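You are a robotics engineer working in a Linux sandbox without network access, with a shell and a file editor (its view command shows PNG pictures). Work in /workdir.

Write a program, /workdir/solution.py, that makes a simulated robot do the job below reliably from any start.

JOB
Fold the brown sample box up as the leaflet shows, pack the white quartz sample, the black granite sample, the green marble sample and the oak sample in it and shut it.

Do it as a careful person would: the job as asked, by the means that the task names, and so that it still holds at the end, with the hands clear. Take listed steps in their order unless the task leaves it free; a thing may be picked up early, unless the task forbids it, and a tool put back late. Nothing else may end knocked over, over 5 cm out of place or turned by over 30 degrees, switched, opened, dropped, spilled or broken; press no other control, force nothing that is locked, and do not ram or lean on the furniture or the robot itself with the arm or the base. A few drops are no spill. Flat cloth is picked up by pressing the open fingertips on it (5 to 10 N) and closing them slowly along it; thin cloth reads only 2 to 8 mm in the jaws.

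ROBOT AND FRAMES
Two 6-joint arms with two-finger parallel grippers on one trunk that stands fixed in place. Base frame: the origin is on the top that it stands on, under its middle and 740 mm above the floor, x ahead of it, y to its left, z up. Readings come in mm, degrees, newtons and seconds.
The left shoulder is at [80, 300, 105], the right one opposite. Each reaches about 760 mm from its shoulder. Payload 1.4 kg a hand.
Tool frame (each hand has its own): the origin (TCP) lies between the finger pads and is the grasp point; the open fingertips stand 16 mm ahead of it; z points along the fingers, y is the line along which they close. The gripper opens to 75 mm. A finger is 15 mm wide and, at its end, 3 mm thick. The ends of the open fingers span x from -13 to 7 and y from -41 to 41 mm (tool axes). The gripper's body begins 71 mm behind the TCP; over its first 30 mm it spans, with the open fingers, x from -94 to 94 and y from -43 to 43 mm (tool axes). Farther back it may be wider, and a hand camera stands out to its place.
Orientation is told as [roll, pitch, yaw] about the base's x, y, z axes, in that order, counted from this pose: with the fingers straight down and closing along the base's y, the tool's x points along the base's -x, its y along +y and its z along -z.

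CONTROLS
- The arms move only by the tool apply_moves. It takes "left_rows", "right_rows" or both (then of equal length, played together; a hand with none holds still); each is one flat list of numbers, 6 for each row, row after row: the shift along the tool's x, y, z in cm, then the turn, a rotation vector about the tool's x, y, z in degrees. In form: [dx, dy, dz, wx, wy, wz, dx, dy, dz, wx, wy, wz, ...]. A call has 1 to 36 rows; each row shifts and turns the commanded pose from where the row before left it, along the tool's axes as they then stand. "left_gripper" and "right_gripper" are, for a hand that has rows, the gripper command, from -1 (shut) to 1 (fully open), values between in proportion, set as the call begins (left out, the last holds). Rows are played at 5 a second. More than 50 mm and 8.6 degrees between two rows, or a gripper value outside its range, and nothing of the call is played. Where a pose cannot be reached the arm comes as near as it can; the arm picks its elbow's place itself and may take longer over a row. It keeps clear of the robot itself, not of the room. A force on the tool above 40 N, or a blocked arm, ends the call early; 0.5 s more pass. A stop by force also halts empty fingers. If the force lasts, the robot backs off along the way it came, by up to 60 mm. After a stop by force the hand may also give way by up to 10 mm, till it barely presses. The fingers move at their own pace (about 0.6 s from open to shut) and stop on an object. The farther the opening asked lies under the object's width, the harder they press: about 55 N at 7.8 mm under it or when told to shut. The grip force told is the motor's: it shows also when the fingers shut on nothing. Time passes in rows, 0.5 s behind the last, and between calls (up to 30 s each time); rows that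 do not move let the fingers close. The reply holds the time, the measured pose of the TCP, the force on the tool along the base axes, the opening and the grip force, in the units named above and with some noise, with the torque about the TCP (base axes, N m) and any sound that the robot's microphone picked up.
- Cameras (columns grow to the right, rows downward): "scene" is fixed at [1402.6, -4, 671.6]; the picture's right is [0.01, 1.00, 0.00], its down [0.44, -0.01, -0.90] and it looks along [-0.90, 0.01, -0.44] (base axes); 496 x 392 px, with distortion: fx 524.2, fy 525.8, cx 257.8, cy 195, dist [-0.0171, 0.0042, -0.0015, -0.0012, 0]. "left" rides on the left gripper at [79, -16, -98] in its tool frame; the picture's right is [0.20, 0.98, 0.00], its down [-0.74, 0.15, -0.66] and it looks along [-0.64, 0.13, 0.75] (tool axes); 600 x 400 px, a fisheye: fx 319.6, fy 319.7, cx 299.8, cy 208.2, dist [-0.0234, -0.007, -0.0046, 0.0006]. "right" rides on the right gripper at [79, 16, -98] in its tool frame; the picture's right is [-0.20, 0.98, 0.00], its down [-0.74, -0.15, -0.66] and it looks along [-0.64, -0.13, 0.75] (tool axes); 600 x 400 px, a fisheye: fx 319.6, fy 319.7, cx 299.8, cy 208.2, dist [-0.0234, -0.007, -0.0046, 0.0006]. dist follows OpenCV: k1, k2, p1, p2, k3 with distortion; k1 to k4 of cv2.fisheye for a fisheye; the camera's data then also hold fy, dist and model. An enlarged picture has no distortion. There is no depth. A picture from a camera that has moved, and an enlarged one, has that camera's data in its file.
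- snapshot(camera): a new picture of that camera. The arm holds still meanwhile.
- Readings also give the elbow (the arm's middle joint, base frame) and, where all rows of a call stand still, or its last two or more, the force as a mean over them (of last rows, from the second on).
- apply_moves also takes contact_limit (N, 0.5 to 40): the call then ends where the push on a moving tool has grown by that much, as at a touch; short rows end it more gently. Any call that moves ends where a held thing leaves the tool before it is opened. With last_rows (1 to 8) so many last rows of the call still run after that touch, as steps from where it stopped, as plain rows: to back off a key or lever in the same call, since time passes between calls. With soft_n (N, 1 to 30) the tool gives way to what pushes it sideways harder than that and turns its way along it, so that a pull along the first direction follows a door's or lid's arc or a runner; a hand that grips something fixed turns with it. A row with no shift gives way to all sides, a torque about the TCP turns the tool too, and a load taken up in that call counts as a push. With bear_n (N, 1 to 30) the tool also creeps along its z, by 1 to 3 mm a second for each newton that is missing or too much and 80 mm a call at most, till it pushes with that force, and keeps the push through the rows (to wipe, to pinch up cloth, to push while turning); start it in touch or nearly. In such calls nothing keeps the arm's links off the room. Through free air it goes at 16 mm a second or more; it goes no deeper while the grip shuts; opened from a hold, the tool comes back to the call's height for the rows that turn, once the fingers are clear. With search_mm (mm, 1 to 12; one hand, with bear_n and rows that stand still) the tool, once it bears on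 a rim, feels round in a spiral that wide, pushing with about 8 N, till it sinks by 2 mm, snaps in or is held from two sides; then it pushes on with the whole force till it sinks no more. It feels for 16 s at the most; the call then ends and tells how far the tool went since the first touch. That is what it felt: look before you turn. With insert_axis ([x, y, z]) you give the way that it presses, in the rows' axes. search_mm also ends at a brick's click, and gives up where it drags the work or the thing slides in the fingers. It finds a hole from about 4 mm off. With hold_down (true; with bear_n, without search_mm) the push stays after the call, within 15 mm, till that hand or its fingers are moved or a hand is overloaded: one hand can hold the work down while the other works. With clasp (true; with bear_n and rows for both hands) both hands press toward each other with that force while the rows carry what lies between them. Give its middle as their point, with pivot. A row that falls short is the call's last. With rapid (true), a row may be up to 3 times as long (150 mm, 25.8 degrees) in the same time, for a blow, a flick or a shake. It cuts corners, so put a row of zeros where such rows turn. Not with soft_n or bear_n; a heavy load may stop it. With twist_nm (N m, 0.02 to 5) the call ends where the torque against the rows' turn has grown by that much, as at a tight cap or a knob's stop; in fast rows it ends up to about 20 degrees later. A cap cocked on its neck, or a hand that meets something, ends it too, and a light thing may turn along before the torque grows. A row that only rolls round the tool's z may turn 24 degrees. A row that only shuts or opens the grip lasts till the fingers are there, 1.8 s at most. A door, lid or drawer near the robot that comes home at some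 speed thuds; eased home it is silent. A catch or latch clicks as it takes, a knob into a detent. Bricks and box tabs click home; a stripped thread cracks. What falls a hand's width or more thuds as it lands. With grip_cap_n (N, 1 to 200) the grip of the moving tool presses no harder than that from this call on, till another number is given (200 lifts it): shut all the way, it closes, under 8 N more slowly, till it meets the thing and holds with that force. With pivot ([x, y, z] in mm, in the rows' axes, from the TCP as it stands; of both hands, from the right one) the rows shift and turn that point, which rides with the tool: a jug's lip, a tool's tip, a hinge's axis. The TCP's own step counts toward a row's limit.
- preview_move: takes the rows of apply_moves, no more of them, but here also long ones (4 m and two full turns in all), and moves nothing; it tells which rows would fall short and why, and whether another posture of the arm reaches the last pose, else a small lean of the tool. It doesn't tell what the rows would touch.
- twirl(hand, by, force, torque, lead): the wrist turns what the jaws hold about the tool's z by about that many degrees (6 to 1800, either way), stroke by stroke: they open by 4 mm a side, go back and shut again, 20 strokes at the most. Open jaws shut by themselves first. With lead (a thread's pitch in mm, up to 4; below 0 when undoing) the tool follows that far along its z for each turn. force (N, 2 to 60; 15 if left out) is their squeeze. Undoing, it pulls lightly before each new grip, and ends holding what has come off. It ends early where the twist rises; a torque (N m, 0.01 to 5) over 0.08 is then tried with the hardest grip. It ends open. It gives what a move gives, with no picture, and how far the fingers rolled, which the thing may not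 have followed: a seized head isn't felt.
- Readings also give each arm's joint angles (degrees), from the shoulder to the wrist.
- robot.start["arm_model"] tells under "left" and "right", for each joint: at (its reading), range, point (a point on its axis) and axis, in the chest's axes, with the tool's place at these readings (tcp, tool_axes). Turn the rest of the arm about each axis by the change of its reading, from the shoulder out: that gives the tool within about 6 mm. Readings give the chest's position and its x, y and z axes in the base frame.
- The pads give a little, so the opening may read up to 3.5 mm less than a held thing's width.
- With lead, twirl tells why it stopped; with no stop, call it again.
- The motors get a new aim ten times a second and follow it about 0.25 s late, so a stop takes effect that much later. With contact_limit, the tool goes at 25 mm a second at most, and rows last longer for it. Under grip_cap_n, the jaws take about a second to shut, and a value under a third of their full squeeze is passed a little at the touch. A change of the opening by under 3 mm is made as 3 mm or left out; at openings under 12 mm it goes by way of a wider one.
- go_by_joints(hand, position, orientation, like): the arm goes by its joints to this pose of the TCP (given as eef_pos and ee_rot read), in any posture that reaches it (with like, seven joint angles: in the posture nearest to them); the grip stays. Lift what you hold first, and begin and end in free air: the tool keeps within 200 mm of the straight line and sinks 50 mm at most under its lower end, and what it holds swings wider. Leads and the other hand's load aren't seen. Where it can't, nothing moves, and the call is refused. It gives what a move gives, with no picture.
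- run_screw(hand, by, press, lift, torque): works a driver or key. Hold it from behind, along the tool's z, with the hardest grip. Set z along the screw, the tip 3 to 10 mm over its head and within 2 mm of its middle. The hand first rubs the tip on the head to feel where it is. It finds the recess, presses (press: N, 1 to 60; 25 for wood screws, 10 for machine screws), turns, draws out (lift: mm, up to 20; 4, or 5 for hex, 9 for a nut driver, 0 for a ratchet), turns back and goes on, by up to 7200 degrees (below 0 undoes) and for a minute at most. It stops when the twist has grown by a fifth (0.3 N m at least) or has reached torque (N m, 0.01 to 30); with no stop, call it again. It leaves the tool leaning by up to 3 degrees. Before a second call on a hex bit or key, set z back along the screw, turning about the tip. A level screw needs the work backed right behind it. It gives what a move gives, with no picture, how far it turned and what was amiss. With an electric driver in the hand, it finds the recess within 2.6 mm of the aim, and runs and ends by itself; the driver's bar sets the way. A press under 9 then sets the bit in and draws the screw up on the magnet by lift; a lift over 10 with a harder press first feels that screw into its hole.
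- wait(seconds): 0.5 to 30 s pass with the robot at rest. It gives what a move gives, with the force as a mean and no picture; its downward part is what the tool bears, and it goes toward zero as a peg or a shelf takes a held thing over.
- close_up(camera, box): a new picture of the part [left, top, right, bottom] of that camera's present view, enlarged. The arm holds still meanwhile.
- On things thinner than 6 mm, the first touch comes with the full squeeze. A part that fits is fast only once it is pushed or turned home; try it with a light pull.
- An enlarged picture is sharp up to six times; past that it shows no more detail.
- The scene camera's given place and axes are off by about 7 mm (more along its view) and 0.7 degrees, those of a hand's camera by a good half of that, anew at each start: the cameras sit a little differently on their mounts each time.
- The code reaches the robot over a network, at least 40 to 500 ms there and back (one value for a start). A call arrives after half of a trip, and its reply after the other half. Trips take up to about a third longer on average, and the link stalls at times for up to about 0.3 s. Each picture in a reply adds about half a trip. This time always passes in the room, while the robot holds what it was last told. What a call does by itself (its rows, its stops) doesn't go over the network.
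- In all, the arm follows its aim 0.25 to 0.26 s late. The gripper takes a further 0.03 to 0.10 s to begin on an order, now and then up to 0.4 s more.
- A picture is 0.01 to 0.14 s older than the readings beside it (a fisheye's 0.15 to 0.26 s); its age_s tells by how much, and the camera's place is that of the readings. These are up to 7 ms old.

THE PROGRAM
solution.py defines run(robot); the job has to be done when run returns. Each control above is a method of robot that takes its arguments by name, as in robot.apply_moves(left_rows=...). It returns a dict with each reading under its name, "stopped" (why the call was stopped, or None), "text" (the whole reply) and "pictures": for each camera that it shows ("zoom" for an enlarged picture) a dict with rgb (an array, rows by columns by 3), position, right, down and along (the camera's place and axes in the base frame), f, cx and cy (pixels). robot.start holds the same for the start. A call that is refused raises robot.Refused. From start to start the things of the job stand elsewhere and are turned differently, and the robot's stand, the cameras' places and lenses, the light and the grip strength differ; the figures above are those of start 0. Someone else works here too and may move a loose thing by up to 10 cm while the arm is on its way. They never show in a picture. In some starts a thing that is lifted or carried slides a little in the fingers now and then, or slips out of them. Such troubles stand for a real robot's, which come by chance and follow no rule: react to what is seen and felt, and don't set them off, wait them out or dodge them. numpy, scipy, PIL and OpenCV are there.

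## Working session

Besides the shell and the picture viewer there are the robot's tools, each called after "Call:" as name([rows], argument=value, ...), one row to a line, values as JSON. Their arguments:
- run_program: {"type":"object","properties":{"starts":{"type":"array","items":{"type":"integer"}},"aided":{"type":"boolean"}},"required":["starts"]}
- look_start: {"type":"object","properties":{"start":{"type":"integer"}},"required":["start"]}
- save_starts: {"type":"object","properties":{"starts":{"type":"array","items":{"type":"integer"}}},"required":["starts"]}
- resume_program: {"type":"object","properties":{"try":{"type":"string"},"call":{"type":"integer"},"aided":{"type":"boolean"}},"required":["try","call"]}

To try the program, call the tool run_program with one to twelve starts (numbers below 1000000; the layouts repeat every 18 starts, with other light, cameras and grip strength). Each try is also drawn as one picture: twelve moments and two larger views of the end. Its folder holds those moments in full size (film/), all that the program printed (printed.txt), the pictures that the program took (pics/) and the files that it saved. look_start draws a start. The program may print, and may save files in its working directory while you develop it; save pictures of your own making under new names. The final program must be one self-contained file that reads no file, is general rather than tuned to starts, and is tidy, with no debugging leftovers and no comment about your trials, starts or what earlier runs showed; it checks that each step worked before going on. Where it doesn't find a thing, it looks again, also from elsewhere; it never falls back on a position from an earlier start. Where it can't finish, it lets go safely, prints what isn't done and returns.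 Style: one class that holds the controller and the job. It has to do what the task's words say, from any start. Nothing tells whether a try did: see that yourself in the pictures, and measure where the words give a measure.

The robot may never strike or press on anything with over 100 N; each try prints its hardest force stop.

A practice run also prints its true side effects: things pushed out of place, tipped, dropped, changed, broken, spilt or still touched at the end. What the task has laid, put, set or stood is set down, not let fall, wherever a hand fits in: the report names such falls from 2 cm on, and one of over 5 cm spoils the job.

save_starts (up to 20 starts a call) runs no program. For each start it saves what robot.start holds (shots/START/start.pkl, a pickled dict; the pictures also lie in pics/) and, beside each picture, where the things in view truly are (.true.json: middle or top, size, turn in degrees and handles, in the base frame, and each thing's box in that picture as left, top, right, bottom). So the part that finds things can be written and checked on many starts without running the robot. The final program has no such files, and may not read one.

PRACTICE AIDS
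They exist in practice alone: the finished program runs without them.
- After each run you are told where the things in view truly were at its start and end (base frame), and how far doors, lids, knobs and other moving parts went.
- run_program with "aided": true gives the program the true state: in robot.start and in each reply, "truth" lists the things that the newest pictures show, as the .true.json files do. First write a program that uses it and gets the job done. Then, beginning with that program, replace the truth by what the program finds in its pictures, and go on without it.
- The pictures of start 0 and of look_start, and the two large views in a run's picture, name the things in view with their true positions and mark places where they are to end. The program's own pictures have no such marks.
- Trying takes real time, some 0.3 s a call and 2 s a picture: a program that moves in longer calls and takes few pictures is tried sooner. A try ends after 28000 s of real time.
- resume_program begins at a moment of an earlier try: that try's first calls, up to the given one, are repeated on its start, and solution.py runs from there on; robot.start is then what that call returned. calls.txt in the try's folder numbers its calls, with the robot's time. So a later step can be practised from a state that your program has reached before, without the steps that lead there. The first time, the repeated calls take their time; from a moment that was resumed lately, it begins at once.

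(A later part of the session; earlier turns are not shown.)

```bash
cd /workdir && cat src/a_geometry.py src/b_box.py
```

```text
"""Folds a flat mailer box as its leaflet shows, packs four samples in it and shuts it.

Lengths are in mm, angles in degrees, forces in N. Points are in the base frame unless they are said
to be in the box's frame: origin in the middle of its floor, X to its right, Y toward its lid.
"""
import re
from collections import Counter, namedtuple
from contextlib import suppress
from functools import partial
from itertools import islice, product

import cv2
import numpy as np
from scipy import ndimage, optimize
from scipy.spatial.transform import Rotation

# ------------------------------------------------------------------------------------ geometry

EX, EY, UP = np.eye(3)
ZERO = np.zeros(3)
DOWN = np.diag([-1., 1., -1.])


def cos_sin(degrees):
    return np.cos(np.radians(degrees)), np.sin(np.radians(degrees))


def wrap(degrees):
    return (degrees + 180) % 360 - 180


def length(vectors):
    return np.sqrt(dot(vectors, vectors))


def dot(a, b):
    return np.einsum('...i,...i', a, b)


def toward(azimuth):
    c, s = cos_sin(azimuth)
    return np.stack([c, s, 0 * c], -1)


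def azimuth_of(vector):
    return np.degrees(np.arctan2(vector[..., 1], vector[..., 0]))


def turn_by(vectors):
    if np.ndim(vectors) == 1:
        return cv2.Rodrigues(np.radians(vectors))[0]
    return Rotation.from_rotvec(np.radians(vectors).reshape(-1, 3)).as_matrix().reshape(*vectors.shape, 3)


def turn_of(axes):
    return np.degrees(Rotation.from_matrix(axes).as_rotvec())


def tool(heading, lean=0., lean_to=0.):
    """Axes of a hand that points down, its camera behind `heading`, its wrist leant toward `lean_to`."""
    return turn_by(lean * toward(lean_to + 90)) @ turn_by(heading * UP) @ DOWN


def fingers(along, edge):
    """Axes of a hand whose fingers point `along`, with their straight edge toward `edge`."""
    x = edge - along * (edge @ along)
    x = x / length(x)
    return np.stack([x, np.cross(along, x), along], 1)


# ------------------------------------------------------------------------------------ the arms

HANDS = ('left', 'right')
OTHER = {'left': 'right', 'right': 'left'}
SIDE = {'left': 1, 'right': -1}
FOOT = {hand: np.array([60., 300. * SIDE[hand], 105.]) for hand in HANDS}
LOW = np.array([-148., -88., 2., -88., -88., -118.])
HIGH = np.array([148., 118., 175., 88., 88., 118.])
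STIFFNESS = np.array([80., 80., 80., 10., 10., 10.])          # N m / rad
UPPER_ARM, FOREARM, FOREARM_BEND, WRIST_LINK = 264., 252.24, 13.76, 74.
TIP = np.array([-3., 0., 16.])                                # the fingertips' middle, from the TCP
WRIST_TO_TIP = np.array([44., 0., 166.3]) + TIP


def links(hand, joints):
    """Origins [..., 5, 3] and axes [..., 5, 3, 3] of foot, upper arm, forearm, wrist and fingertips."""
    swing, q2, q3, q4, q5, q6 = np.moveaxis(joints, -1, 0)
    out, side = toward(swing), toward(swing + 90)

    def pitched(angle):
        c, s = cos_sin(angle[..., None])
        return np.stack([c * out - s * UP, side, s * out + c * UP], -1)

    foot, upper, fore, wrist = map(pitched, (0 * q2, q2, q2 + q3 - FOREARM_BEND, q2 + q3 + q4))
    (c5, s5), (c6, s6) = cos_sin(q5[..., None]), cos_sin(q6[..., None])
    across = c5 * side - s5 * wrist[..., 2]
    tip = np.stack([c6 * wrist[..., 0] + s6 * across, c6 * across - s6 * wrist[..., 0],
                    c5 * wrist[..., 2] + s5 * side], -1)
    steps = [FOOT[hand] + 0 * out, 20 * out, UPPER_ARM * upper[..., 2],
             FOREARM * fore[..., 2] + WRIST_LINK * wrist[..., 2], tip @ WRIST_TO_TIP]
    return np.cumsum(np.stack(steps, -2), -2), np.stack([foot, upper, fore, wrist, tip], -3)


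def forward(hand, joints):
    origins, axes = links(hand, joints)
    return origins[..., 4, :], axes[..., 4, :, :]


def inverse(hand, tip, axes):
    """Joint angles for a pose of the fingertips; not a number where it lies beyond the arm's length."""
    wrist = tip - axes @ WRIST_TO_TIP - FOOT[hand]
    swing = azimuth_of(wrist)
    out, side, x, z = toward(swing), toward(swing + 90), axes[..., 0], axes[..., 2]
    pitch = np.degrees(np.arctan2(dot(z, out), z[..., 2]))
    pitch = (pitch + 45) % 360 - 45
    c, s = cos_sin(pitch)
    far, high = dot(wrist, out) - WRIST_LINK * s - 20, wrist[..., 2] - WRIST_LINK * c
    cosine = (far ** 2 + high ** 2 - UPPER_ARM ** 2 - FOREARM ** 2) / (2 * UPPER_ARM * FOREARM)
    bend = np.arccos(np.where(abs(cosine) <= 1, cosine, np.nan))
    q2 = np.degrees(np.arctan2(far, high) - np.arctan2(FOREARM * np.sin(bend), UPPER_ARM + FOREARM * np.cos(bend)))
    q3 = np.degrees(bend) + FOREARM_BEND
    level = c[..., None] * out - s[..., None] * UP
    q5 = np.degrees(np.arcsin(np.clip(dot(z, side), -1, 1)))
    q6 = np.degrees(np.arctan2(dot(np.cross(level, x), z), dot(level, x)))
    return np.stack([swing, q2, q3, pitch - q2 - q3, q5, q6], -1)


def joints_for(hand, aim):
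    """Joint angles for aims. Where its wrist would bend too far, a hand leans toward its foot: more so high up."""
    joints = inverse(hand, aim.tip, aim.axes)
    lean = np.clip(1.3 * np.nan_to_num(joints[..., 3] - 82), 0, np.interp(aim.tip[..., 2], [45, 75], [2, 15]))
    return inverse(hand, aim.tip, turn_by(lean[..., None] * toward(joints[..., 0] - 90)) @ aim.axes)


def spare(joints):
    """How far the joints are from their limits."""
    return np.nan_to_num(np.minimum(joints - LOW, HIGH - joints), nan=-99.).min(-1)


def levers(hand, joints):
    """Joint torques (N m) for each newton of push at the fingertips, and for each N m of twist."""
    origins, axes = links(hand, joints)
    points = origins[..., [0, 1, 2, 3, 3, 3], :]
    points[..., 3, :] -= WRIST_LINK * axes[..., 3, :, 2]
    side = axes[..., 0, :, 1]
    about = np.stack([axes[..., 0, :, 2], side, side, side, -axes[..., 3, :, 0], axes[..., 4, :, 2]], -2)
    return np.cross(about, origins[..., 4:, :] - points) / 1000, about


def bent(hand, joints, push, twist):
    """The joint angles to ask for, so that the soft arm stands at `joints` while it pushes and twists."""
    per_push, per_twist = levers(hand, joints)
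    return joints + np.degrees((dot(per_push, push[..., None, :]) + dot(per_twist, twist[..., None, :])) / STIFFNESS)


# An arm's bulk as balls: link, middle in that link's axes, radius. The fingers' balls come last.
BULK = np.array(
    [(0, 0, 0, z, 56) for z in (-65, 0)]
    + [(1, 0, 0, z, 42) for z in (60, 115, 170, 220, 264)]
    + [(2, -55 + 55 * t, 0, 25 + 227 * t, 37) for t in np.linspace(0, .85, 6)]
    + [(3, 0, 0, -74, 48)] + [(3, x, 0, 0, 42) for x in (-65, -25, 15)]
    + [(4, -41, 0, -145, 33)] + [(4, x, y, -102, 24) for x in (-72, -41, -10) for y in (-22, 22)]
    + [(4, 40, -8, -110, 17), (4, 82, -16, -116, 19)]
    + [(4, x, y * (r - 5), z, r) for x, z, r in ((0, -6, 6), (0, -28, 9), (0, -56, 12), (-25, -30, 9), (-52, -58, 12))
       for y in (-1, 1)], float)
RADII = BULK[:, 4]
FIRST_FOREARM, FIRST_WRIST, FIRST_HAND, FIRST_FINGER = 7, 13, 17, len(BULK) - 10
TABLE_WEIGHT = np.where(np.arange(len(BULK)) < FIRST_FINGER, 1, 3)      # fingers have to come close to the table
TABLE_GRACE = np.where(BULK[:, 3] == -6, 99, 0)
POLE_RADIUS, POLE_FOOT_RADIUS, POLE_FOOT_HEIGHT = 28., 50., 95.


def hand_balls(hand, tip, axes, jaws):
    """Middles [..., ball, 3] of the balls that make up a hand."""
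    local = BULK[FIRST_HAND:, 1:4] * [1, SIDE[hand], 1]
    apart = np.sign(local * EY) * (np.arange(FIRST_HAND, len(BULK)) >= FIRST_FINGER)[:, None] / 2
    return tip[..., None, :] + (local + apart * np.asarray(jaws)[..., None, None]) @ np.swapaxes(axes, -1, -2)


def balls(hand, joints, jaws):
    """Middles [..., ball, 3] of the balls that make up an arm."""
    origins, axes = links(hand, np.nan_to_num(joints))
    parts = [origins[..., link, None, :] + BULK[BULK[:, 0] == link, 1:4] @ np.swapaxes(axes[..., link, :, :], -1, -2)
             for link in range(4)]
    return np.concatenate(parts + [hand_balls(hand, origins[..., 4, :], axes[..., 4, :, :], jaws)], -2)


def gap_between(a, radii_a, b, radii_b):
    """The least gap between two sets of balls."""
    square = dot(a, a)[..., :, None] + dot(b, b)[..., None, :] - 2 * a @ np.swapaxes(b, -1, -2)
    return (np.sqrt(np.maximum(square, 0)) - radii_a[:, None] - radii_b).min((-1, -2))


def gap_between_arms(a, b):
    return gap_between(a[..., FIRST_FOREARM:, :], RADII[FIRST_FOREARM:], b[..., FIRST_FOREARM:, :], RADII[FIRST_FOREARM:])


def gap_to_robot(middles):
    """An arm's least gap to the camera pole and to its own foot and upper arm."""
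    rest, radii = middles[..., 2:, :], RADII[2:]
    out = length(rest[..., :2])
    pole = np.minimum(out - POLE_RADIUS, np.maximum(out - POLE_FOOT_RADIUS, rest[..., 2] - POLE_FOOT_HEIGHT)) - radii
    own = gap_between(middles[..., FIRST_HAND:, :], RADII[FIRST_HAND:], middles[..., :FIRST_FOREARM, :], RADII[:FIRST_FOREARM])
    return np.minimum(pole.min(-1), own - 12)


def gap_to_table(middles):
    return ((middles[..., 2] - RADII) * TABLE_WEIGHT + TABLE_GRACE)[..., 2:].min(-1)


# ------------------------------------------------------------------------------------ the box

CARD = 3.
HALF, WALL = 76.5, 48.                  # the floor's half width between creases; the walls' height
EAR_CREASE, TOP_CREASE, INNER_CREASE = 73.2, -124.5, -131.2
LID_CREASE, FLAP_CREASE, WING_CREASE = 124.5, 267.7, 71.8
FRONT_END, TAB_END, FLAP_END = -175.5, -178.7, 307.
NAME, END = {-1: 'left', 1: 'right'}, {-1: 'front', 1: 'back'}
Panel = namedtuple('Panel', 'parent crease outward outline')


def mirrored(half):
    return half + [(-x, y) for x, y in reversed(half)]


def flat_panels():
    """Each panel of the flat blank: what it hangs on, a point of that crease, its way outward, its outline."""
    panels = {
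        'floor': Panel(None, None, None, mirrored([(HALF, -HALF), (HALF, HALF)])),
        'front wall': Panel('floor', (0, -HALF), -EY, mirrored([(75.5, TOP_CREASE), (75.5, -HALF)])),
        'wall top': Panel('front wall', (0, TOP_CREASE), -EY, mirrored([(72.5, INNER_CREASE), (72.5, TOP_CREASE)])),
        'inner wall': Panel('wall top', (0, INNER_CREASE), -EY, mirrored([
            (26, FRONT_END), (26, TAB_END), (58, TAB_END), (58, FRONT_END), (71.7, FRONT_END), (71.7, INNER_CREASE)])),
        'back wall': Panel('floor', (0, HALF), EY, mirrored([(75.5, HALF), (75.5, LID_CREASE)])),
        'lid': Panel('back wall', (0, LID_CREASE), EY, mirrored([(WING_CREASE, LID_CREASE), (WING_CREASE, FLAP_CREASE)])),
        'lid flap': Panel('lid', (0, FLAP_CREASE), EY, mirrored([(66, FLAP_CREASE), (55, FLAP_END)]))}
    for sign, name in NAME.items():
        def outline(*points):
            return [(sign * x, y) for x, y in points[::sign]]

        side = f'{name} side'
        panels[side] = Panel('floor', (sign * HALF, 0), sign * EX, outline(
            (HALF, -EAR_CREASE), (124.3, -EAR_CREASE), (124.3, EAR_CREASE), (HALF, EAR_CREASE)))
        panels[f'{name} front ear'] = Panel(side, (0, -EAR_CREASE), -EY, outline(
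            (78.5, -131.7), (111, -131.7), (122.4, -113), (122.4, -EAR_CREASE), (78.5, -EAR_CREASE)))
        panels[f'{name} back ear'] = Panel(side, (0, EAR_CREASE), EY, outline(
            (78.5, EAR_CREASE), (122.4, EAR_CREASE), (122.4, 110), (113, 129.3), (78.5, 129.3)))
        panels[f'{name} lid wing'] = Panel('lid', (sign * WING_CREASE, 0), sign * EX, outline(
            (WING_CREASE, 131.5), (84, 134), (101, 152), (111, 176), (111, 245), (WING_CREASE, 259)))
    return panels


PANELS = flat_panels()
CREASES = [name for name in PANELS if name != 'floor']
LOCKED = {'front wall': (90, 82), 'wall top': (86, -9), 'inner wall': (94, 60),
          **{f'{name} {part}': (90, -9) for name in NAME.values() for part in ('side', 'front ear')}}


def folded(angles):
    """For each panel the turn and the shift that take it from the flat blank to its place in the box's frame."""
    places = {'floor': (np.eye(3), ZERO)}
    for name in CREASES:
        panel = PANELS[name]
        point = np.array([*panel.crease, CARD / 2])
        turn = turn_by(angles[name] * np.array([panel.outward[1], -panel.outward[0], 0]))
        axes, shift = places[panel.parent]
        places[name] = axes @ turn, axes @ (point - turn @ point) + shift
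    return places


def card_points(angles):
    """Points spread over the card: where they lie on the flat blank, and where they are in the box's frame."""
    flat, places = [], folded(angles)
    for name, panel in PANELS.items():
        corners = np.array([(x, y, CARD / 2) for x, y in panel.outline])
        flat.append(np.vstack([corners, (corners + np.roll(corners, 1, 0)) / 2, corners.mean(0)]))
    return np.vstack(flat), np.vstack([points @ places[name][0].T + places[name][1] for name, points in zip(PANELS, flat)])


def on_lid(back, lid):
    """For these angles of the back wall and the lid: the middle of the lid's crease, and the ways along and into it."""
    c, s = cos_sin(back)
    origin = np.array([0, HALF + WALL * c, CARD / 2 + WALL * s])
    c, s = cos_sin(back + lid)
    return origin, np.array([0, c, s]), np.array([0, -s, c])


def gap_to_box(middles, radii, angles, names=PANELS):
    """The least gap between balls, given in the box's frame, and these panels."""
    places, gaps = folded(angles), []
    for name in names:
        axes, shift = places[name]
        outline = np.array(PANELS[name].outline)
        flat = (middles - shift) @ axes
        beyond = flat - np.clip(flat, [*outline.min(0), 0], [*outline.max(0), CARD])
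        gaps.append((length(beyond) - radii).min(-1))
    return np.min(gaps, 0)


# A pose of the fingertips, with the force and the torque (N m) that they exert and the opening of the jaws.
Aim = namedtuple('Aim', 'tip axes jaws push twist', defaults=[0., ZERO, ZERO])


def raised(aim, by):
    return Aim(aim.tip + by * UP, aim.axes, aim.jaws)


def drawn_back(aim, by):
    return Aim(aim.tip - by * aim.axes[:, 2], aim.axes, aim.jaws)


def by_finger(point, axes, jaws, finger, push=ZERO):
    """The aim that puts the pad of one finger (1 or -1 along the tool's y) on a point."""
    lever = axes[:, 1] * finger * jaws / 2
    return Aim(point - lever, axes, jaws, push, np.cross(lever, push) / 1000)


def across(point, outward, flip):
    """Makes aims for jaws that close across a crease, by the place of one finger's pad (1: the outer finger)."""
    azimuth = azimuth_of(outward)

    def aim(far, high, jaws, lean=0., push=(0, 0), finger=1):
        return by_finger(point + far * outward + high * UP, tool(azimuth + 90 * flip, lean, azimuth), jaws,
                         -flip * finger, push[0] * outward + push[1] * UP)
    return aim


def swept(at, radius, angle, lean, along, lift):
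    """The aim of a pad on the edge of a strip at this angle, that pushes along the strip and lifts it."""
    c, s = cos_sin(angle)
    return at(radius * c + 1.5 * s, (radius + 2) * s * (1 - .1 * s ** 2), 40, lean, (-along * c - lift * s, lift * c - along * s))


def on_front(way, lean, jaws=0., tilt=0.):
    """The grip on the locked front wall, with the box tipped back by `tilt`."""
    turn, hinge = turn_by(-tilt * EX), HALF * EY
    return Aim(hinge + turn @ (np.array([15 * way, -73, 22]) - hinge), turn @ tool(90 + 90 * way, lean, 90 - 90 * way), jaws)


def behind_lid(heading, back, lid, far=105., off=2., push=ZERO):
    """The aim of a finger on the lid's outside."""
    origin, along, inward = on_lid(back, lid)
    return Aim(origin + far * along - off * inward, tool(heading, np.interp(back + lid, [100, 160], [36, 25]), 90), 0., push)


def stacked(aims):
    return Aim(*(np.array(field, float) for field in zip(*aims)))


def picked(aims, index):
    return Aim(*(field[index] for field in aims))


def carried(aim, axes, origin):
    """Aims that are given in a frame, told in the frame outside."""
    def turned(vectors):
        return dot(axes, vectors[..., None, :])

    return Aim(turned(aim.tip) + origin, axes @ aim.axes, aim.jaws, turned(aim.push), turned(aim.twist))


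def frame_of(place):
    """Axes and origin of a thing that stands at (x, y, yaw), or of a stack of them."""
    place = np.asarray(place, float)
    x = toward(place[..., 2])
    return np.stack([x, toward(place[..., 2] + 90), UP + 0 * x], -1), place * [1, 1, 0]


def shift_to(place, start):
    shift = np.asarray(place) - start
    shift[..., 2] = wrap(shift[..., 2])
    return shift


def apart(places, place):
    """How far the box's walls have to go between places."""
    return length(shift_to(places, place) * [1, 1, 2.])


def bulk(hand, aim):
    """How far an aim is from the joints' limits, and the arm's balls, as it stands and as it is asked to."""
    joints = joints_for(hand, aim)
    asked = bent(hand, np.nan_to_num(joints), aim.push, aim.twist)
    return np.minimum(spare(joints), spare(asked)), balls(hand, joints, aim.jaws), balls(hand, asked, aim.jaws)


def clear_of_box(aims, angles):
    """The least gap between the box and either hand at these aims, leaving out the very fingertips."""
    kept = BULK[FIRST_HAND:, 3] != -6
    return np.min([gap_to_box(hand_balls(hand, aims.tip, aims.axes, aims.jaws)[..., kept, :], RADII[FIRST_HAND:][kept], angles)
                   for hand in HANDS], 0)


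def presses(points, force, angles):
    """Ways [way, aim] for a hand to hold the card down at one of these points."""
    aims = [Aim(np.array([*point, 2.]), tool(heading, lean, to), 0., -force * UP) for point in points
            for heading in range(0, 360, 45) for lean in (12, 26, 38) for to in range(0, 360, 45)]
    ways = stacked([stacked([raised(aim, 90), raised(aim, 8), raised(aim, -2), aim]) for aim in aims])
    return picked(ways, clear_of_box(ways, angles)[:, -1] > 4)


def lid_lifts(angles):
    """Ways [way, aim] for a finger to get behind the lid and to bring it over till it stands ajar."""
    back, lid = angles['back wall'], min(angles['lid'], 60)
    approach = ((185, 5), (160, 22), (135, 14)) if back + lid < 50 else ((135, 45), (130, 25), (125, 14))
    return stacked([stacked(
        [behind_lid(heading, back, lid, far, off) for far, off in approach]
        + [behind_lid(heading, back + t * (90 - back), lid, 130 - 12 * t, 10 - 8 * t) for t in np.linspace(.2, 1, 5)]
        + [behind_lid(heading, 90, angle, push=-UP * angle / 70) for angle in np.linspace(lid, 70, 7)[1:]]) for heading in (0, 180)])


def bearing(hold, push):
    """A hold that also bears against the other hand's push, as far as its own pressure lets it."""
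    return hold._replace(push=hold.push + push * [1, 1, 0] * hold.push[..., 2:] / 25)


def drawn_in(hand, outward):
    """A hand held high and near its foot, swung outward by this angle."""
    azimuth = SIDE[hand] * outward
    return Aim(FOOT[hand] * [1, 1, 0] + 235 * toward(azimuth) + 235 * UP, tool(azimuth, 24, azimuth + 180), 75.)


REST = {hand: drawn_in(hand, 25) for hand in HANDS}

# ------------------------------------------------------------------------------------ the samples

SAMPLE, SAMPLE_HEIGHT, TRAY_FLOOR, GRIP_HEIGHT = 45., 20., 4., 6.
SLOTS = {'white quartz': (-30, 32), 'black granite': (30, 32), 'green marble': (-30, -26), 'oak': (30, -26)}
PICK_LEANS = (-12, 0, 12, 24)

# ------------------------------------------------------------------------------------ the table

LEAST, ENOUGH, AMPLE = 3., 14., 40.                           # room to make do with, to plan with, of no more use
CELL = 10.
CELLS = np.stack(np.meshgrid(np.arange(-300, 901, CELL), np.arange(-800, 801, CELL), 0., indexing='ij'), -1)[:, :, 0]
LOW_THINGS, TALL_THINGS = 30., 280.                           # how high they are taken to be
MOUNTS = np.array([(0, 0, POLE_FOOT_RADIUS)] + [(60, side * y, radius) for side in (1, -1) for y, radius in ((300, 56), (225, 45))])
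PLACES = np.stack(np.meshgrid(np.arange(140, 501, 20.), np.arange(-300, 301, 20.), np.arange(-180, 180, 10.), indexing='ij'), -1)


def distances_to(cells):
    """For each cell of the table's map, how far it is from the marked cells; below zero within them."""
    if not cells.any():
        return np.full(cells.shape, 999.)
    return CELL * (ndimage.distance_transform_edt(~cells) - ndimage.distance_transform_edt(cells) + cells - .5)


def looked_up(field, points):
    index = ((points[..., :2] - CELLS[0, 0, :2]) / CELL + .5).astype(int)
    return field[index[..., 0].clip(0, field.shape[0] - 1), index[..., 1].clip(0, field.shape[1] - 1)]


# A step of the job: the manoeuvre, its styles for each hand, the ways to hold the box for it (from the box's angles),
# the angles that it should leave with the least that will do, and up to which Y the card must be clear of the robot.
Step = namedtuple('Step', 'words script styles holds result clear_to sample', defaults=[999., None])
Plan = namedtuple('Plan', 'step angles aims holds')
Choice = namedtuple('Choice', 'room hand style aims hold')


def is_done(step, angles):
    return all(angles[name] >= least for name, (_, least) in step.result.items())


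def after(step, angles):
    return {**angles, **{name: angle for name, (angle, _) in step.result.items()}}
```

```bash
cd /workdir && cat src/d_motion.py
```

```text
class BoxPacker:
    """The controller and the job. A step that fails raises RuntimeError."""

    def __init__(self, robot):
        self.robot = robot
        self.reading = robot.start
        self.offset = {camera: np.zeros(6) for camera in ERRORS}
        self.mount = {hand: ZERO for hand in HANDS}
        self.place, self.angles = np.array([-999., 0, 0]), dict.fromkeys(CREASES, 0.)
        self.doubts = np.diag(FIRST_DOUBTS ** 2)
        self.samples, self.packed, self.carrying = {}, [], None
        self.lenses, self.tray = {}, np.zeros(CELLS.shape[:2], bool)
        self.to_thing = self.to_tall = self.to_void = np.full(CELLS.shape[:2], 999.)
        self.worker, self.holding, self.level, self.rehearsal = None, None, 0., None
        self.sent = {hand: self.read(hand) for hand in HANDS}
        self.aim = {hand: Aim(*self.sent[hand], 75.) for hand in HANDS}
        self.heard = ''

    # -------------------------------------------------------------------------------- moving

    def call(self, control, **arguments):
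        reply = getattr(self.robot, control)(**arguments)
        if 'left_eef_pos' in reply:
            self.reading = reply
        self.heard += ''.join(line for line in reply['text'].split('\n') if line.startswith('heard'))
        return reply

    def read(self, hand):
        """The fingertips' pose as the motors tell it."""
        axes = Rotation.from_euler('xyz', self.reading[f'{hand}_ee_rot'], degrees=True).as_matrix() @ DOWN
        return np.array(self.reading[f'{hand}_eef_pos'], float) + axes @ TIP, axes

    def joints(self, hand):
        return inverse(hand, *self.read(hand)) + self.offset[hand]

    def pose(self, hand):
        return forward(hand, self.joints(hand))

    def jaws(self, hand):
        return self.reading[f'{hand}_opening']

    def felt(self, hand):
        """The force that the fingertips exert, from how far the soft joints trail their command."""
        joints = inverse(hand, *self.read(hand))
        torque = STIFFNESS * np.radians(inverse(hand, *self.sent[hand]) - joints)
        weight = np.array([1, 1, 1, 4, 4, 4.])
        return np.linalg.lstsq(levers(hand, joints)[0] * weight[:, None], torque * weight, rcond=None)[0]

    def resync(self, hand):
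        """In free air: gives the arm a known command, from which the rows count on."""
        tip, axes = self.read(hand)
        tip = tip + 10 * UP
        self.call('go_by_joints', hand=hand, position=(tip - axes @ TIP).tolist(),
                  orientation=Rotation.from_matrix(axes @ DOWN).as_euler('xyz', degrees=True).tolist())
        self.sent[hand] = tip, axes
        self.aim[hand] = Aim(*self.pose(hand), self.aim[hand].jaws)

    def move(self, ways, mm=30., still=0):
        """Takes the hands through their lists of aims together, by at most `mm` a row."""
        steps = {hand: [] for hand in ways}
        for index in range(max(map(len, ways.values()))):
            legs = {hand: (self.aim[hand], way[min(index, len(way) - 1)]) for hand, way in ways.items()}
            turns = {hand: turn_of(a.axes.T @ b.axes) for hand, (a, b) in legs.items()}
            count = int(np.ceil(max(max(length(b.tip - a.tip) / mm, length(turns[hand]) / 8, length(b.push - a.push) / 3.5, .5)
                                    for hand, (a, b) in legs.items())))
            for hand, (a, b) in legs.items():
                steps[hand] += [Aim(a.tip + t * (b.tip - a.tip), a.axes @ turn_by(t * turns[hand]), b.jaws,
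                                    a.push + t * (b.push - a.push), a.twist + t * (b.twist - a.twist))
                                for t in np.arange(1, count + 1) / count]
                self.aim[hand] = b
        poses = {}
        for hand, aims in steps.items():
            aims = stacked(aims + aims[-1:] * still)
            joints = joints_for(hand, aims)
            if spare(joints).min() < -8:
                self.aim.update({hand: Aim(*self.pose(hand), self.jaws(hand)) for hand in ways})
                raise RuntimeError(f'the {hand} hand does not reach')
            asked = bent(hand, joints, aims.push, aims.twist) - self.offset[hand]
            poses[hand] = list(zip(*forward(hand, np.clip(asked, LOW + 1, HIGH - 1))))
        self.play(poses)

    def play(self, poses):
        """Sends poses as rows. The jaws get the opening of the hands' last aims."""
        index, count = 0, len(next(iter(poses.values())))
        while index < count:
            rows, reached = {hand: [] for hand in poses}, []
            while index < count and len(reached) < 36:
                shifts, turns = {}, {}
                for hand in poses:
                    (tip, axes), (next_tip, next_axes) = self.sent[hand], poses[hand][index]
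                    shifts[hand] = (next_tip - next_axes @ TIP - tip + axes @ TIP) @ axes
                    turns[hand] = turn_of(axes.T @ next_axes)
                parts = 1 + int(max(max(length(shifts[hand]) / 49, length(turns[hand]) / 8.5) for hand in poses))
                for hand in poses:
                    tip, axes = self.sent[hand]
                    rows[hand] += [*(shifts[hand] / parts / 10), *(turns[hand] / parts)]
                    next_axes = axes @ turn_by(turns[hand] / parts)
                    self.sent[hand] = tip + axes @ shifts[hand] / parts + (next_axes - axes) @ TIP, next_axes
                reached.append(index)
                index += parts == 1
            reply = self.call('apply_moves', **{f'{hand}_rows': np.round(rows[hand], 4).tolist() for hand in poses},
                              **{f'{hand}_gripper': float(np.clip(self.aim[hand].jaws / 37.5 - 1, -1, 1)) for hand in poses})
            if reply['stopped']:
                self.sent = {hand: self.read(hand) for hand in HANDS}
                if 'left the tool' in reply['stopped'] and not self.carrying:
                    index = reached[int(re.search(r'row (\d+)|$', reply['stopped']).group(1) or len(reached)) - 1]
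                    continue
            if reply['stopped'] or 'short by' in reply['text']:
                self.aim = {hand: Aim(*self.pose(hand), self.aim[hand].jaws) for hand in HANDS}
                raise RuntimeError(reply['stopped'] or 'a move fell short')
```

```bash
cd /workdir && cat src/g_fold.py
```

```text
    # -------------------------------------------------------------------------------- working on the box

    def work(self, *aims, mm=30., still=0):
        """Takes the working hand through aims in the box's frame, while the other one holds the box."""
        if self.rehearsal is not None:
            self.rehearsal += aims
            return
        ways = {self.worker: [self.in_room(aim._replace(tip=aim.tip + self.level * UP)) for aim in aims]}
        if self.holding:
            ways[OTHER[self.worker]] = [bearing(self.holding, aim.push) for aim in ways[self.worker]]
        self.move(ways, mm, still)

    def pause(self, seconds):
        if self.rehearsal is None:
            self.call('wait', seconds=seconds)

    def height_reached(self):
        return 0. if self.rehearsal is not None else self.pose(self.worker)[0][2] - self.level

    def land(self, aim):
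        """Sets the working hand down on the table. Its heights then count from where it has felt the table."""
        self.work(raised(aim, 20), raised(aim, 8), raised(aim, 2), raised(aim, -5))
        self.level = self.height_reached()

    def hold_lid(self, angle, force):
        if self.rehearsal is None:
            aim = self.in_room(behind_lid(0, 90, angle, push=-force * UP))
            self.holding = aim._replace(axes=self.holding.axes)

    # -------------------------------------------------------------------------------- the manoeuvres
    # They are written in the box's frame. A style is one way to hold the hand for them.

    def riding(self, aim, goal):
        """The aims of a hand that rides along with the box to a goal."""
        axes, origin = frame_of(self.place)
        way = self.place + shift_to(goal, self.place) * np.linspace(0, 1, 11)[:, None]
        aims = carried(carried(aim, *frame_of(way)), axes.T, -origin @ axes)._replace(jaws=np.full(len(way), aim.jaws))
        return [picked(aims, index) for index in range(len(way))]

    def arrive(self, goal):
        if self.rehearsal is None:
            self.place = np.array(goal)
            self.doubt(PLACE, (8, 8, 5))

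    def drag(self, goal, y, heading, lean):
        """Slides the blank over the table with two fingertips pressed on it."""
        touch = Aim(np.array([0, y, CARD]), tool(heading, lean, heading + 180), 60.)
        way = self.riding(touch, goal)
        self.work(raised(touch, 75))
        self.work(raised(touch, 20), raised(touch, 6), touch, touch._replace(push=-9 * UP))
        self.work(*[b._replace(push=3 * (b.tip - a.tip) / (length(b.tip - a.tip) + .5) - 9 * UP) for a, b in zip(way, way[1:])], mm=12)
        self.work(way[-1], raised(way[-1], 10), raised(way[-1], 75))
        self.arrive(goal)

    def carry(self, goal, way, lean):
        """Slides the box over the table by its front wall."""
        aims = self.riding(on_front(way, lean), goal)
        self.work(raised(aims[0], 50)._replace(jaws=36))
        self.work(aims[0]._replace(jaws=36), mm=15)
        self.work(aims[0], still=3)
        self.work(*aims[1:], mm=15)
        self.work(aims[-1]._replace(jaws=36), still=2)
        self.work(raised(aims[-1], 50)._replace(jaws=36))
        self.arrive(goal)

    def pry_up(self, at, force, stiffness):
        """Bends a flat strip up by the friction of a pad on its edge, so that a fingertip gets under it."""
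        self.work(at(WALL + 7, 65, 40, 4.5))
        self.land(at(WALL + 7, 0, 40, 4.5))
        self.work(at(WALL + 7, 0, 40, 4.5, (0, -3)), at(WALL - 2, 0, 40, 4.5, (-7, -4)), at(WALL - 4, 0, 40, 4.5, (-force, -6)))
        for angle in (17, 37):
            self.work(swept(at, WALL - 4, angle, 4.5 - angle / 3, force, min(5.3, angle * stiffness)), mm=4)
        self.work(at(WALL - 4, 13, 40, 0, (-3, 0)), at(WALL + 7, 13, 40, 4.5), mm=8)

    def get_under(self, at):
        self.work(at(WALL + 7, -3, 40, 10), mm=6)
        self.work(at(WALL + 7, 0, 40, 10, (0, -2)), at(WALL - 2, 0, 40, 10, (-6, -2)))

    def fold_side(self, sign, flip):
        at = across(sign * HALF * EX, sign * EX, flip)
        if self.angles[f'{NAME[sign]} side'] < 40:
            self.pry_up(at, 15, .26)
            self.get_under(at)
            self.work(at(WALL - 4, 0, 40, 10, (-11, -2)))
            for angle, force in ((25, 11), (45, 8), (60, 5)):
                self.work(swept(at, WALL - 4, angle, 10 - angle / 6, force, 5.3), mm=4)
        else:
            self.work(at(45, 80, 16))
            self.work(at(45, 30, 16))
        self.work(at(13, 37, 16, 0, (-5, 0)), at(-10, 36, 16, 4, (-4, -1)), at(-29, 30, 16, 8, (-4.5, -2)), mm=6)
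        self.pause(8)
        self.work(at(-26, 40, 16, 8), at(20, 60, 16, 4), at(30, 80, 16))

    def fold_ear(self, sign, end, flip):
        """Sweeps an ear round with one finger, then pinches it toward its side wall, which sets its crease."""
        crease, out, on, axes = np.array([sign * HALF, end * EAR_CREASE, 30.]), sign * EX, end * EY, tool(90 * flip)
        lead, finger = 24 if axes[:, 0] @ on > 0 else 6, -np.sign(axes[:, 1] @ out)

        def at(x, y, jaws, push=ZERO):
            return by_finger(crease + out * x + on * (y + lead), axes, jaws, finger, push)

        def round_at(angle):
            c, s = cos_sin(angle)
            return at(12 - 40 * s, 36 * c + 1.5, 55, -1.5 * (out * c + on * s) * np.clip(angle / 30, 0, 1))

        first = min(self.angles[f'{NAME[sign]} {END[end]} ear'] - 32, 40)
        self.work(raised(round_at(first), 50))
        self.work(*map(round_at, np.linspace(first, 135, 12)), mm=10)
        self.work(at(-22, -38, 24), mm=10, still=2)
        if end > 0:
            self.work(at(-5, -40, 8)._replace(jaws=5), mm=10, still=5)
        self.work(at(-26, -25, 45), raised(at(-26, -25, 45), 50), mm=12)

    def raise_front(self, flip):
        strip, wall = across((TOP_CREASE + INNER_CREASE) / 2 * EY, -EY, flip), across(-HALF * EY, -EY, flip)
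        self.pry_up(strip, 13, .133)
        self.get_under(strip)
        for angle, force, lift in ((15, 5, 2.2), (30, 4, 2.2), (50, 2.5, 1.5), (70, 1.5, 1.5), (100, 0, 1.5)):
            self.work(swept(wall, 92, angle, 10 - angle / 10, force, lift), mm=8)
        self.work(wall(70, 85, 40), wall(80, 100, 40), mm=15)

    def lock_front(self, flip):
        """Rolls the wall's top over the ears, pinches the inner wall against the front wall and presses its tabs home."""
        at = across(-HALF * EY + 12 * tool(90 * flip - 90)[:, 0], -EY, flip)

        def inner(far, high, jaws=46, push=(0, 0)):
            return at(far, high, jaws, 0, push, -1)

        for _ in range(4):
            self.work(inner(80, 100))
            self.work(inner(78, 55), inner(45, 65, push=(-1, .5)), mm=15)
            self.work(inner(5, 80, push=(-2, 0)), inner(-12, 76, push=(-2, -1)), inner(-25, 65, push=(-2, -2)),
                      inner(-34, 53, push=(-1, -4)), mm=6)
            self.work(inner(-36, 44, push=(0, -6)), inner(-27, 42, push=(1, -7)), inner(-36, 38, push=(0, -7)),
                      inner(-27, 36, push=(1, -7)), inner(-35, 30, push=(1, -6)), mm=5)
            if self.height_reached() < 39:
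                break
            self.work(inner(-25, 60), inner(0, 100), mm=15)
        else:
            return
        self.work(inner(-35, 24, push=(1, -5)), mm=5)
        self.work(inner(-29, 16, 32, (0, -3)), inner(-29, 4, 32, (0, -3)), inner(-29, 8, 32), mm=5)
        for jaws in (26, 22, 19, 16, 12):
            self.work(at(2, 8, jaws), still=2)
        self.work(at(10, 8, 30), still=2)
        self.work(at(10, 80, 30), mm=15)
        top = Aim(np.array([0, -72., WALL]), tool(90 * flip - 90))
        self.work(raised(top, 32), still=2)
        self.work(raised(top, 8), top, mm=8)
        for force in (6, 12, 19):
            self.work(top._replace(push=-force * UP))
        self.work(raised(top, 5), raised(top, 45))

    def raise_back(self, way, lean):
        """Tips the box back by its front wall. That creases the back wall, which then holds the lid up."""
        self.work(raised(on_front(way, lean, 36), 50))
        self.work(on_front(way, lean, 36), mm=15)
        self.work(on_front(way, lean), still=3)
        self.work(*[raised(on_front(way, lean, tilt=tilt), -3) for tilt in range(10, 91, 10)], mm=12)
        self.pause(8)
        self.work(*[raised(on_front(way, lean, tilt=tilt), -1) for tilt in range(75, -1, -15)], mm=15)
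        self.work(on_front(way, lean, 36), still=2)
        self.work(raised(on_front(way, lean, 36), 50))

    def roll_wing(self, sign, slant):
        """Takes a wing of the raised lid between the fingers and rolls it up."""
        back, lid = self.angles['back wall'], self.angles['lid']
        high, (c_slant, s_slant) = max(back, 44 - lid), cos_sin(slant)

        def at(back, angle, jaws=0., twist=0.):
            (origin, along, inward), (c, s) = on_lid(back, lid), cos_sin(angle)
            out = sign * EX * c + inward * s
            return Aim(origin + along * (226 - LID_CREASE) + sign * WING_CREASE * EX + 23 * out,
                       fingers(-along * c_slant - out * s_slant, -out), jaws, ZERO, -sign * twist * along)

        first = np.clip(self.angles[f'{NAME[sign]} lid wing'], 0, 60)
        self.work(drawn_back(at(back, first, 40), 55))
        self.work(at(back, first, 40), mm=15)
        self.work(at(back, first), still=3)
        self.work(at(high, first), *[at(high, angle, twist=.15) for angle in np.linspace(first, 130, 7)[1:]])
        self.pause(3)
        self.work(at(high, 110), at(high, 90), at(back, 76))
        self.work(at(back, 76, 24), still=2)
        self.work(drawn_back(at(back, 76, 24), 55))

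    def roll_flap(self, way, slant):
        """Rolls the lid's flap up. It is left short of square: its spring is what keeps the lid shut."""
        back, lid, (c_slant, s_slant) = self.angles['back wall'], self.angles['lid'], cos_sin(slant)

        def at(back, angle, jaws=0., twist=0.):
            (origin, along, inward), (c, s) = on_lid(back, lid), cos_sin(angle)
            out = along * c + inward * s
            return Aim(origin + along * (FLAP_CREASE - LID_CREASE) + 14 * out - 5 * way * EX,
                       fingers(-out * c_slant - way * EX * s_slant, -way * EX), jaws, ZERO, twist * EX)

        first = np.clip(self.angles['lid flap'], 0, 45)
        self.work(drawn_back(at(back, first, 40), 55))
        self.work(at(back, first, 40), mm=15)
        self.work(at(back, first), still=3)
        self.work(*[at(back + t * (4 - lid - back), first + t * (112 - first), twist=.15) for t in np.linspace(0, 1, 9)[1:]], mm=15)
        self.pause(8)
        self.work(at(9 - lid, 85), at(20 - lid, 65))
        self.work(at(20 - lid, 60, 44), still=2)
        self.work(drawn_back(at(24 - lid, 58, 44), 55))

    def press_wing(self, sign, heading, lean):
        """Presses a wing flat onto the lid, so that it springs back to a little more than square."""
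        axes = tool(heading, lean, 90 - 90 * sign)

        def at(far, high, push=ZERO):
            return Aim(np.array([sign * (WING_CREASE + far), 205, high]), axes, 0., push)

        self.work(at(40, 75))
        self.work(at(40, 22))
        self.work(at(10, 25, -sign * EX), at(-5, 27, -2 * sign * EX), at(-20, 22, -2 * sign * EX - 2 * UP), at(-27, 7, -6 * UP), mm=7)
        self.pause(2)
        self.work(at(-15, 30), at(10, 75), mm=12)

    def put_in(self, slot, heading, lean):
        held = Aim(np.array([*slot, CARD + GRIP_HEIGHT]), tool(heading, lean, heading + 180))
        self.work(raised(held, 62))
        self.work(raised(held, 22), raised(held, 8), raised(held, 3), raised(held, -1.5), mm=15)
        self.work(held._replace(jaws=54), still=2)
        self.work(raised(held, 70)._replace(jaws=54))

    def shut_lid(self, heading, toward_front, x):
        """Bends the flap in while the other hand, which holds the lid ajar, lowers it."""
        axes = tool(heading, 50, toward_front)

        def at(lid, angle, far, force=0., off=0.):
            (origin, along, inward), (c, s) = on_lid(90, lid), cos_sin(angle)
            out, into = along * c + inward * s, inward * c - along * s
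            return Aim(origin + along * (FLAP_CREASE - LID_CREASE) + far * out - (4 + off) * into + x * EX, axes, 0., force * into)

        self.work(at(70, 60, 28, off=25))
        self.work(at(70, 60, 28), at(70, 80, 28, 2), at(70, 106, 28, 3.5), mm=8)
        self.hold_lid(78, 2)
        self.work(at(78, 104, 22, 4), mm=6)
        self.hold_lid(80, 2)
        self.work(at(78, 104, 16, off=30), mm=10)
        self.hold_lid(86, 3)
        self.work(raised(drawn_back(at(78, 104, 16, off=30), 30), 20))

    def press_lid(self, flip):
        """Presses with one finger on the lid and one on the front wall, which leaves the lid flush."""
        at = across(-HALF * EY, -EY, flip)
        self.work(at(-2, 100, 24))
        self.work(at(-2, 62, 24), at(-2, WALL + 3, 24), at(-2, WALL + 1, 24, 0, (0, -5)), mm=8)
        self.work(at(-2, 60, 24), at(-2, 100, 24))
```

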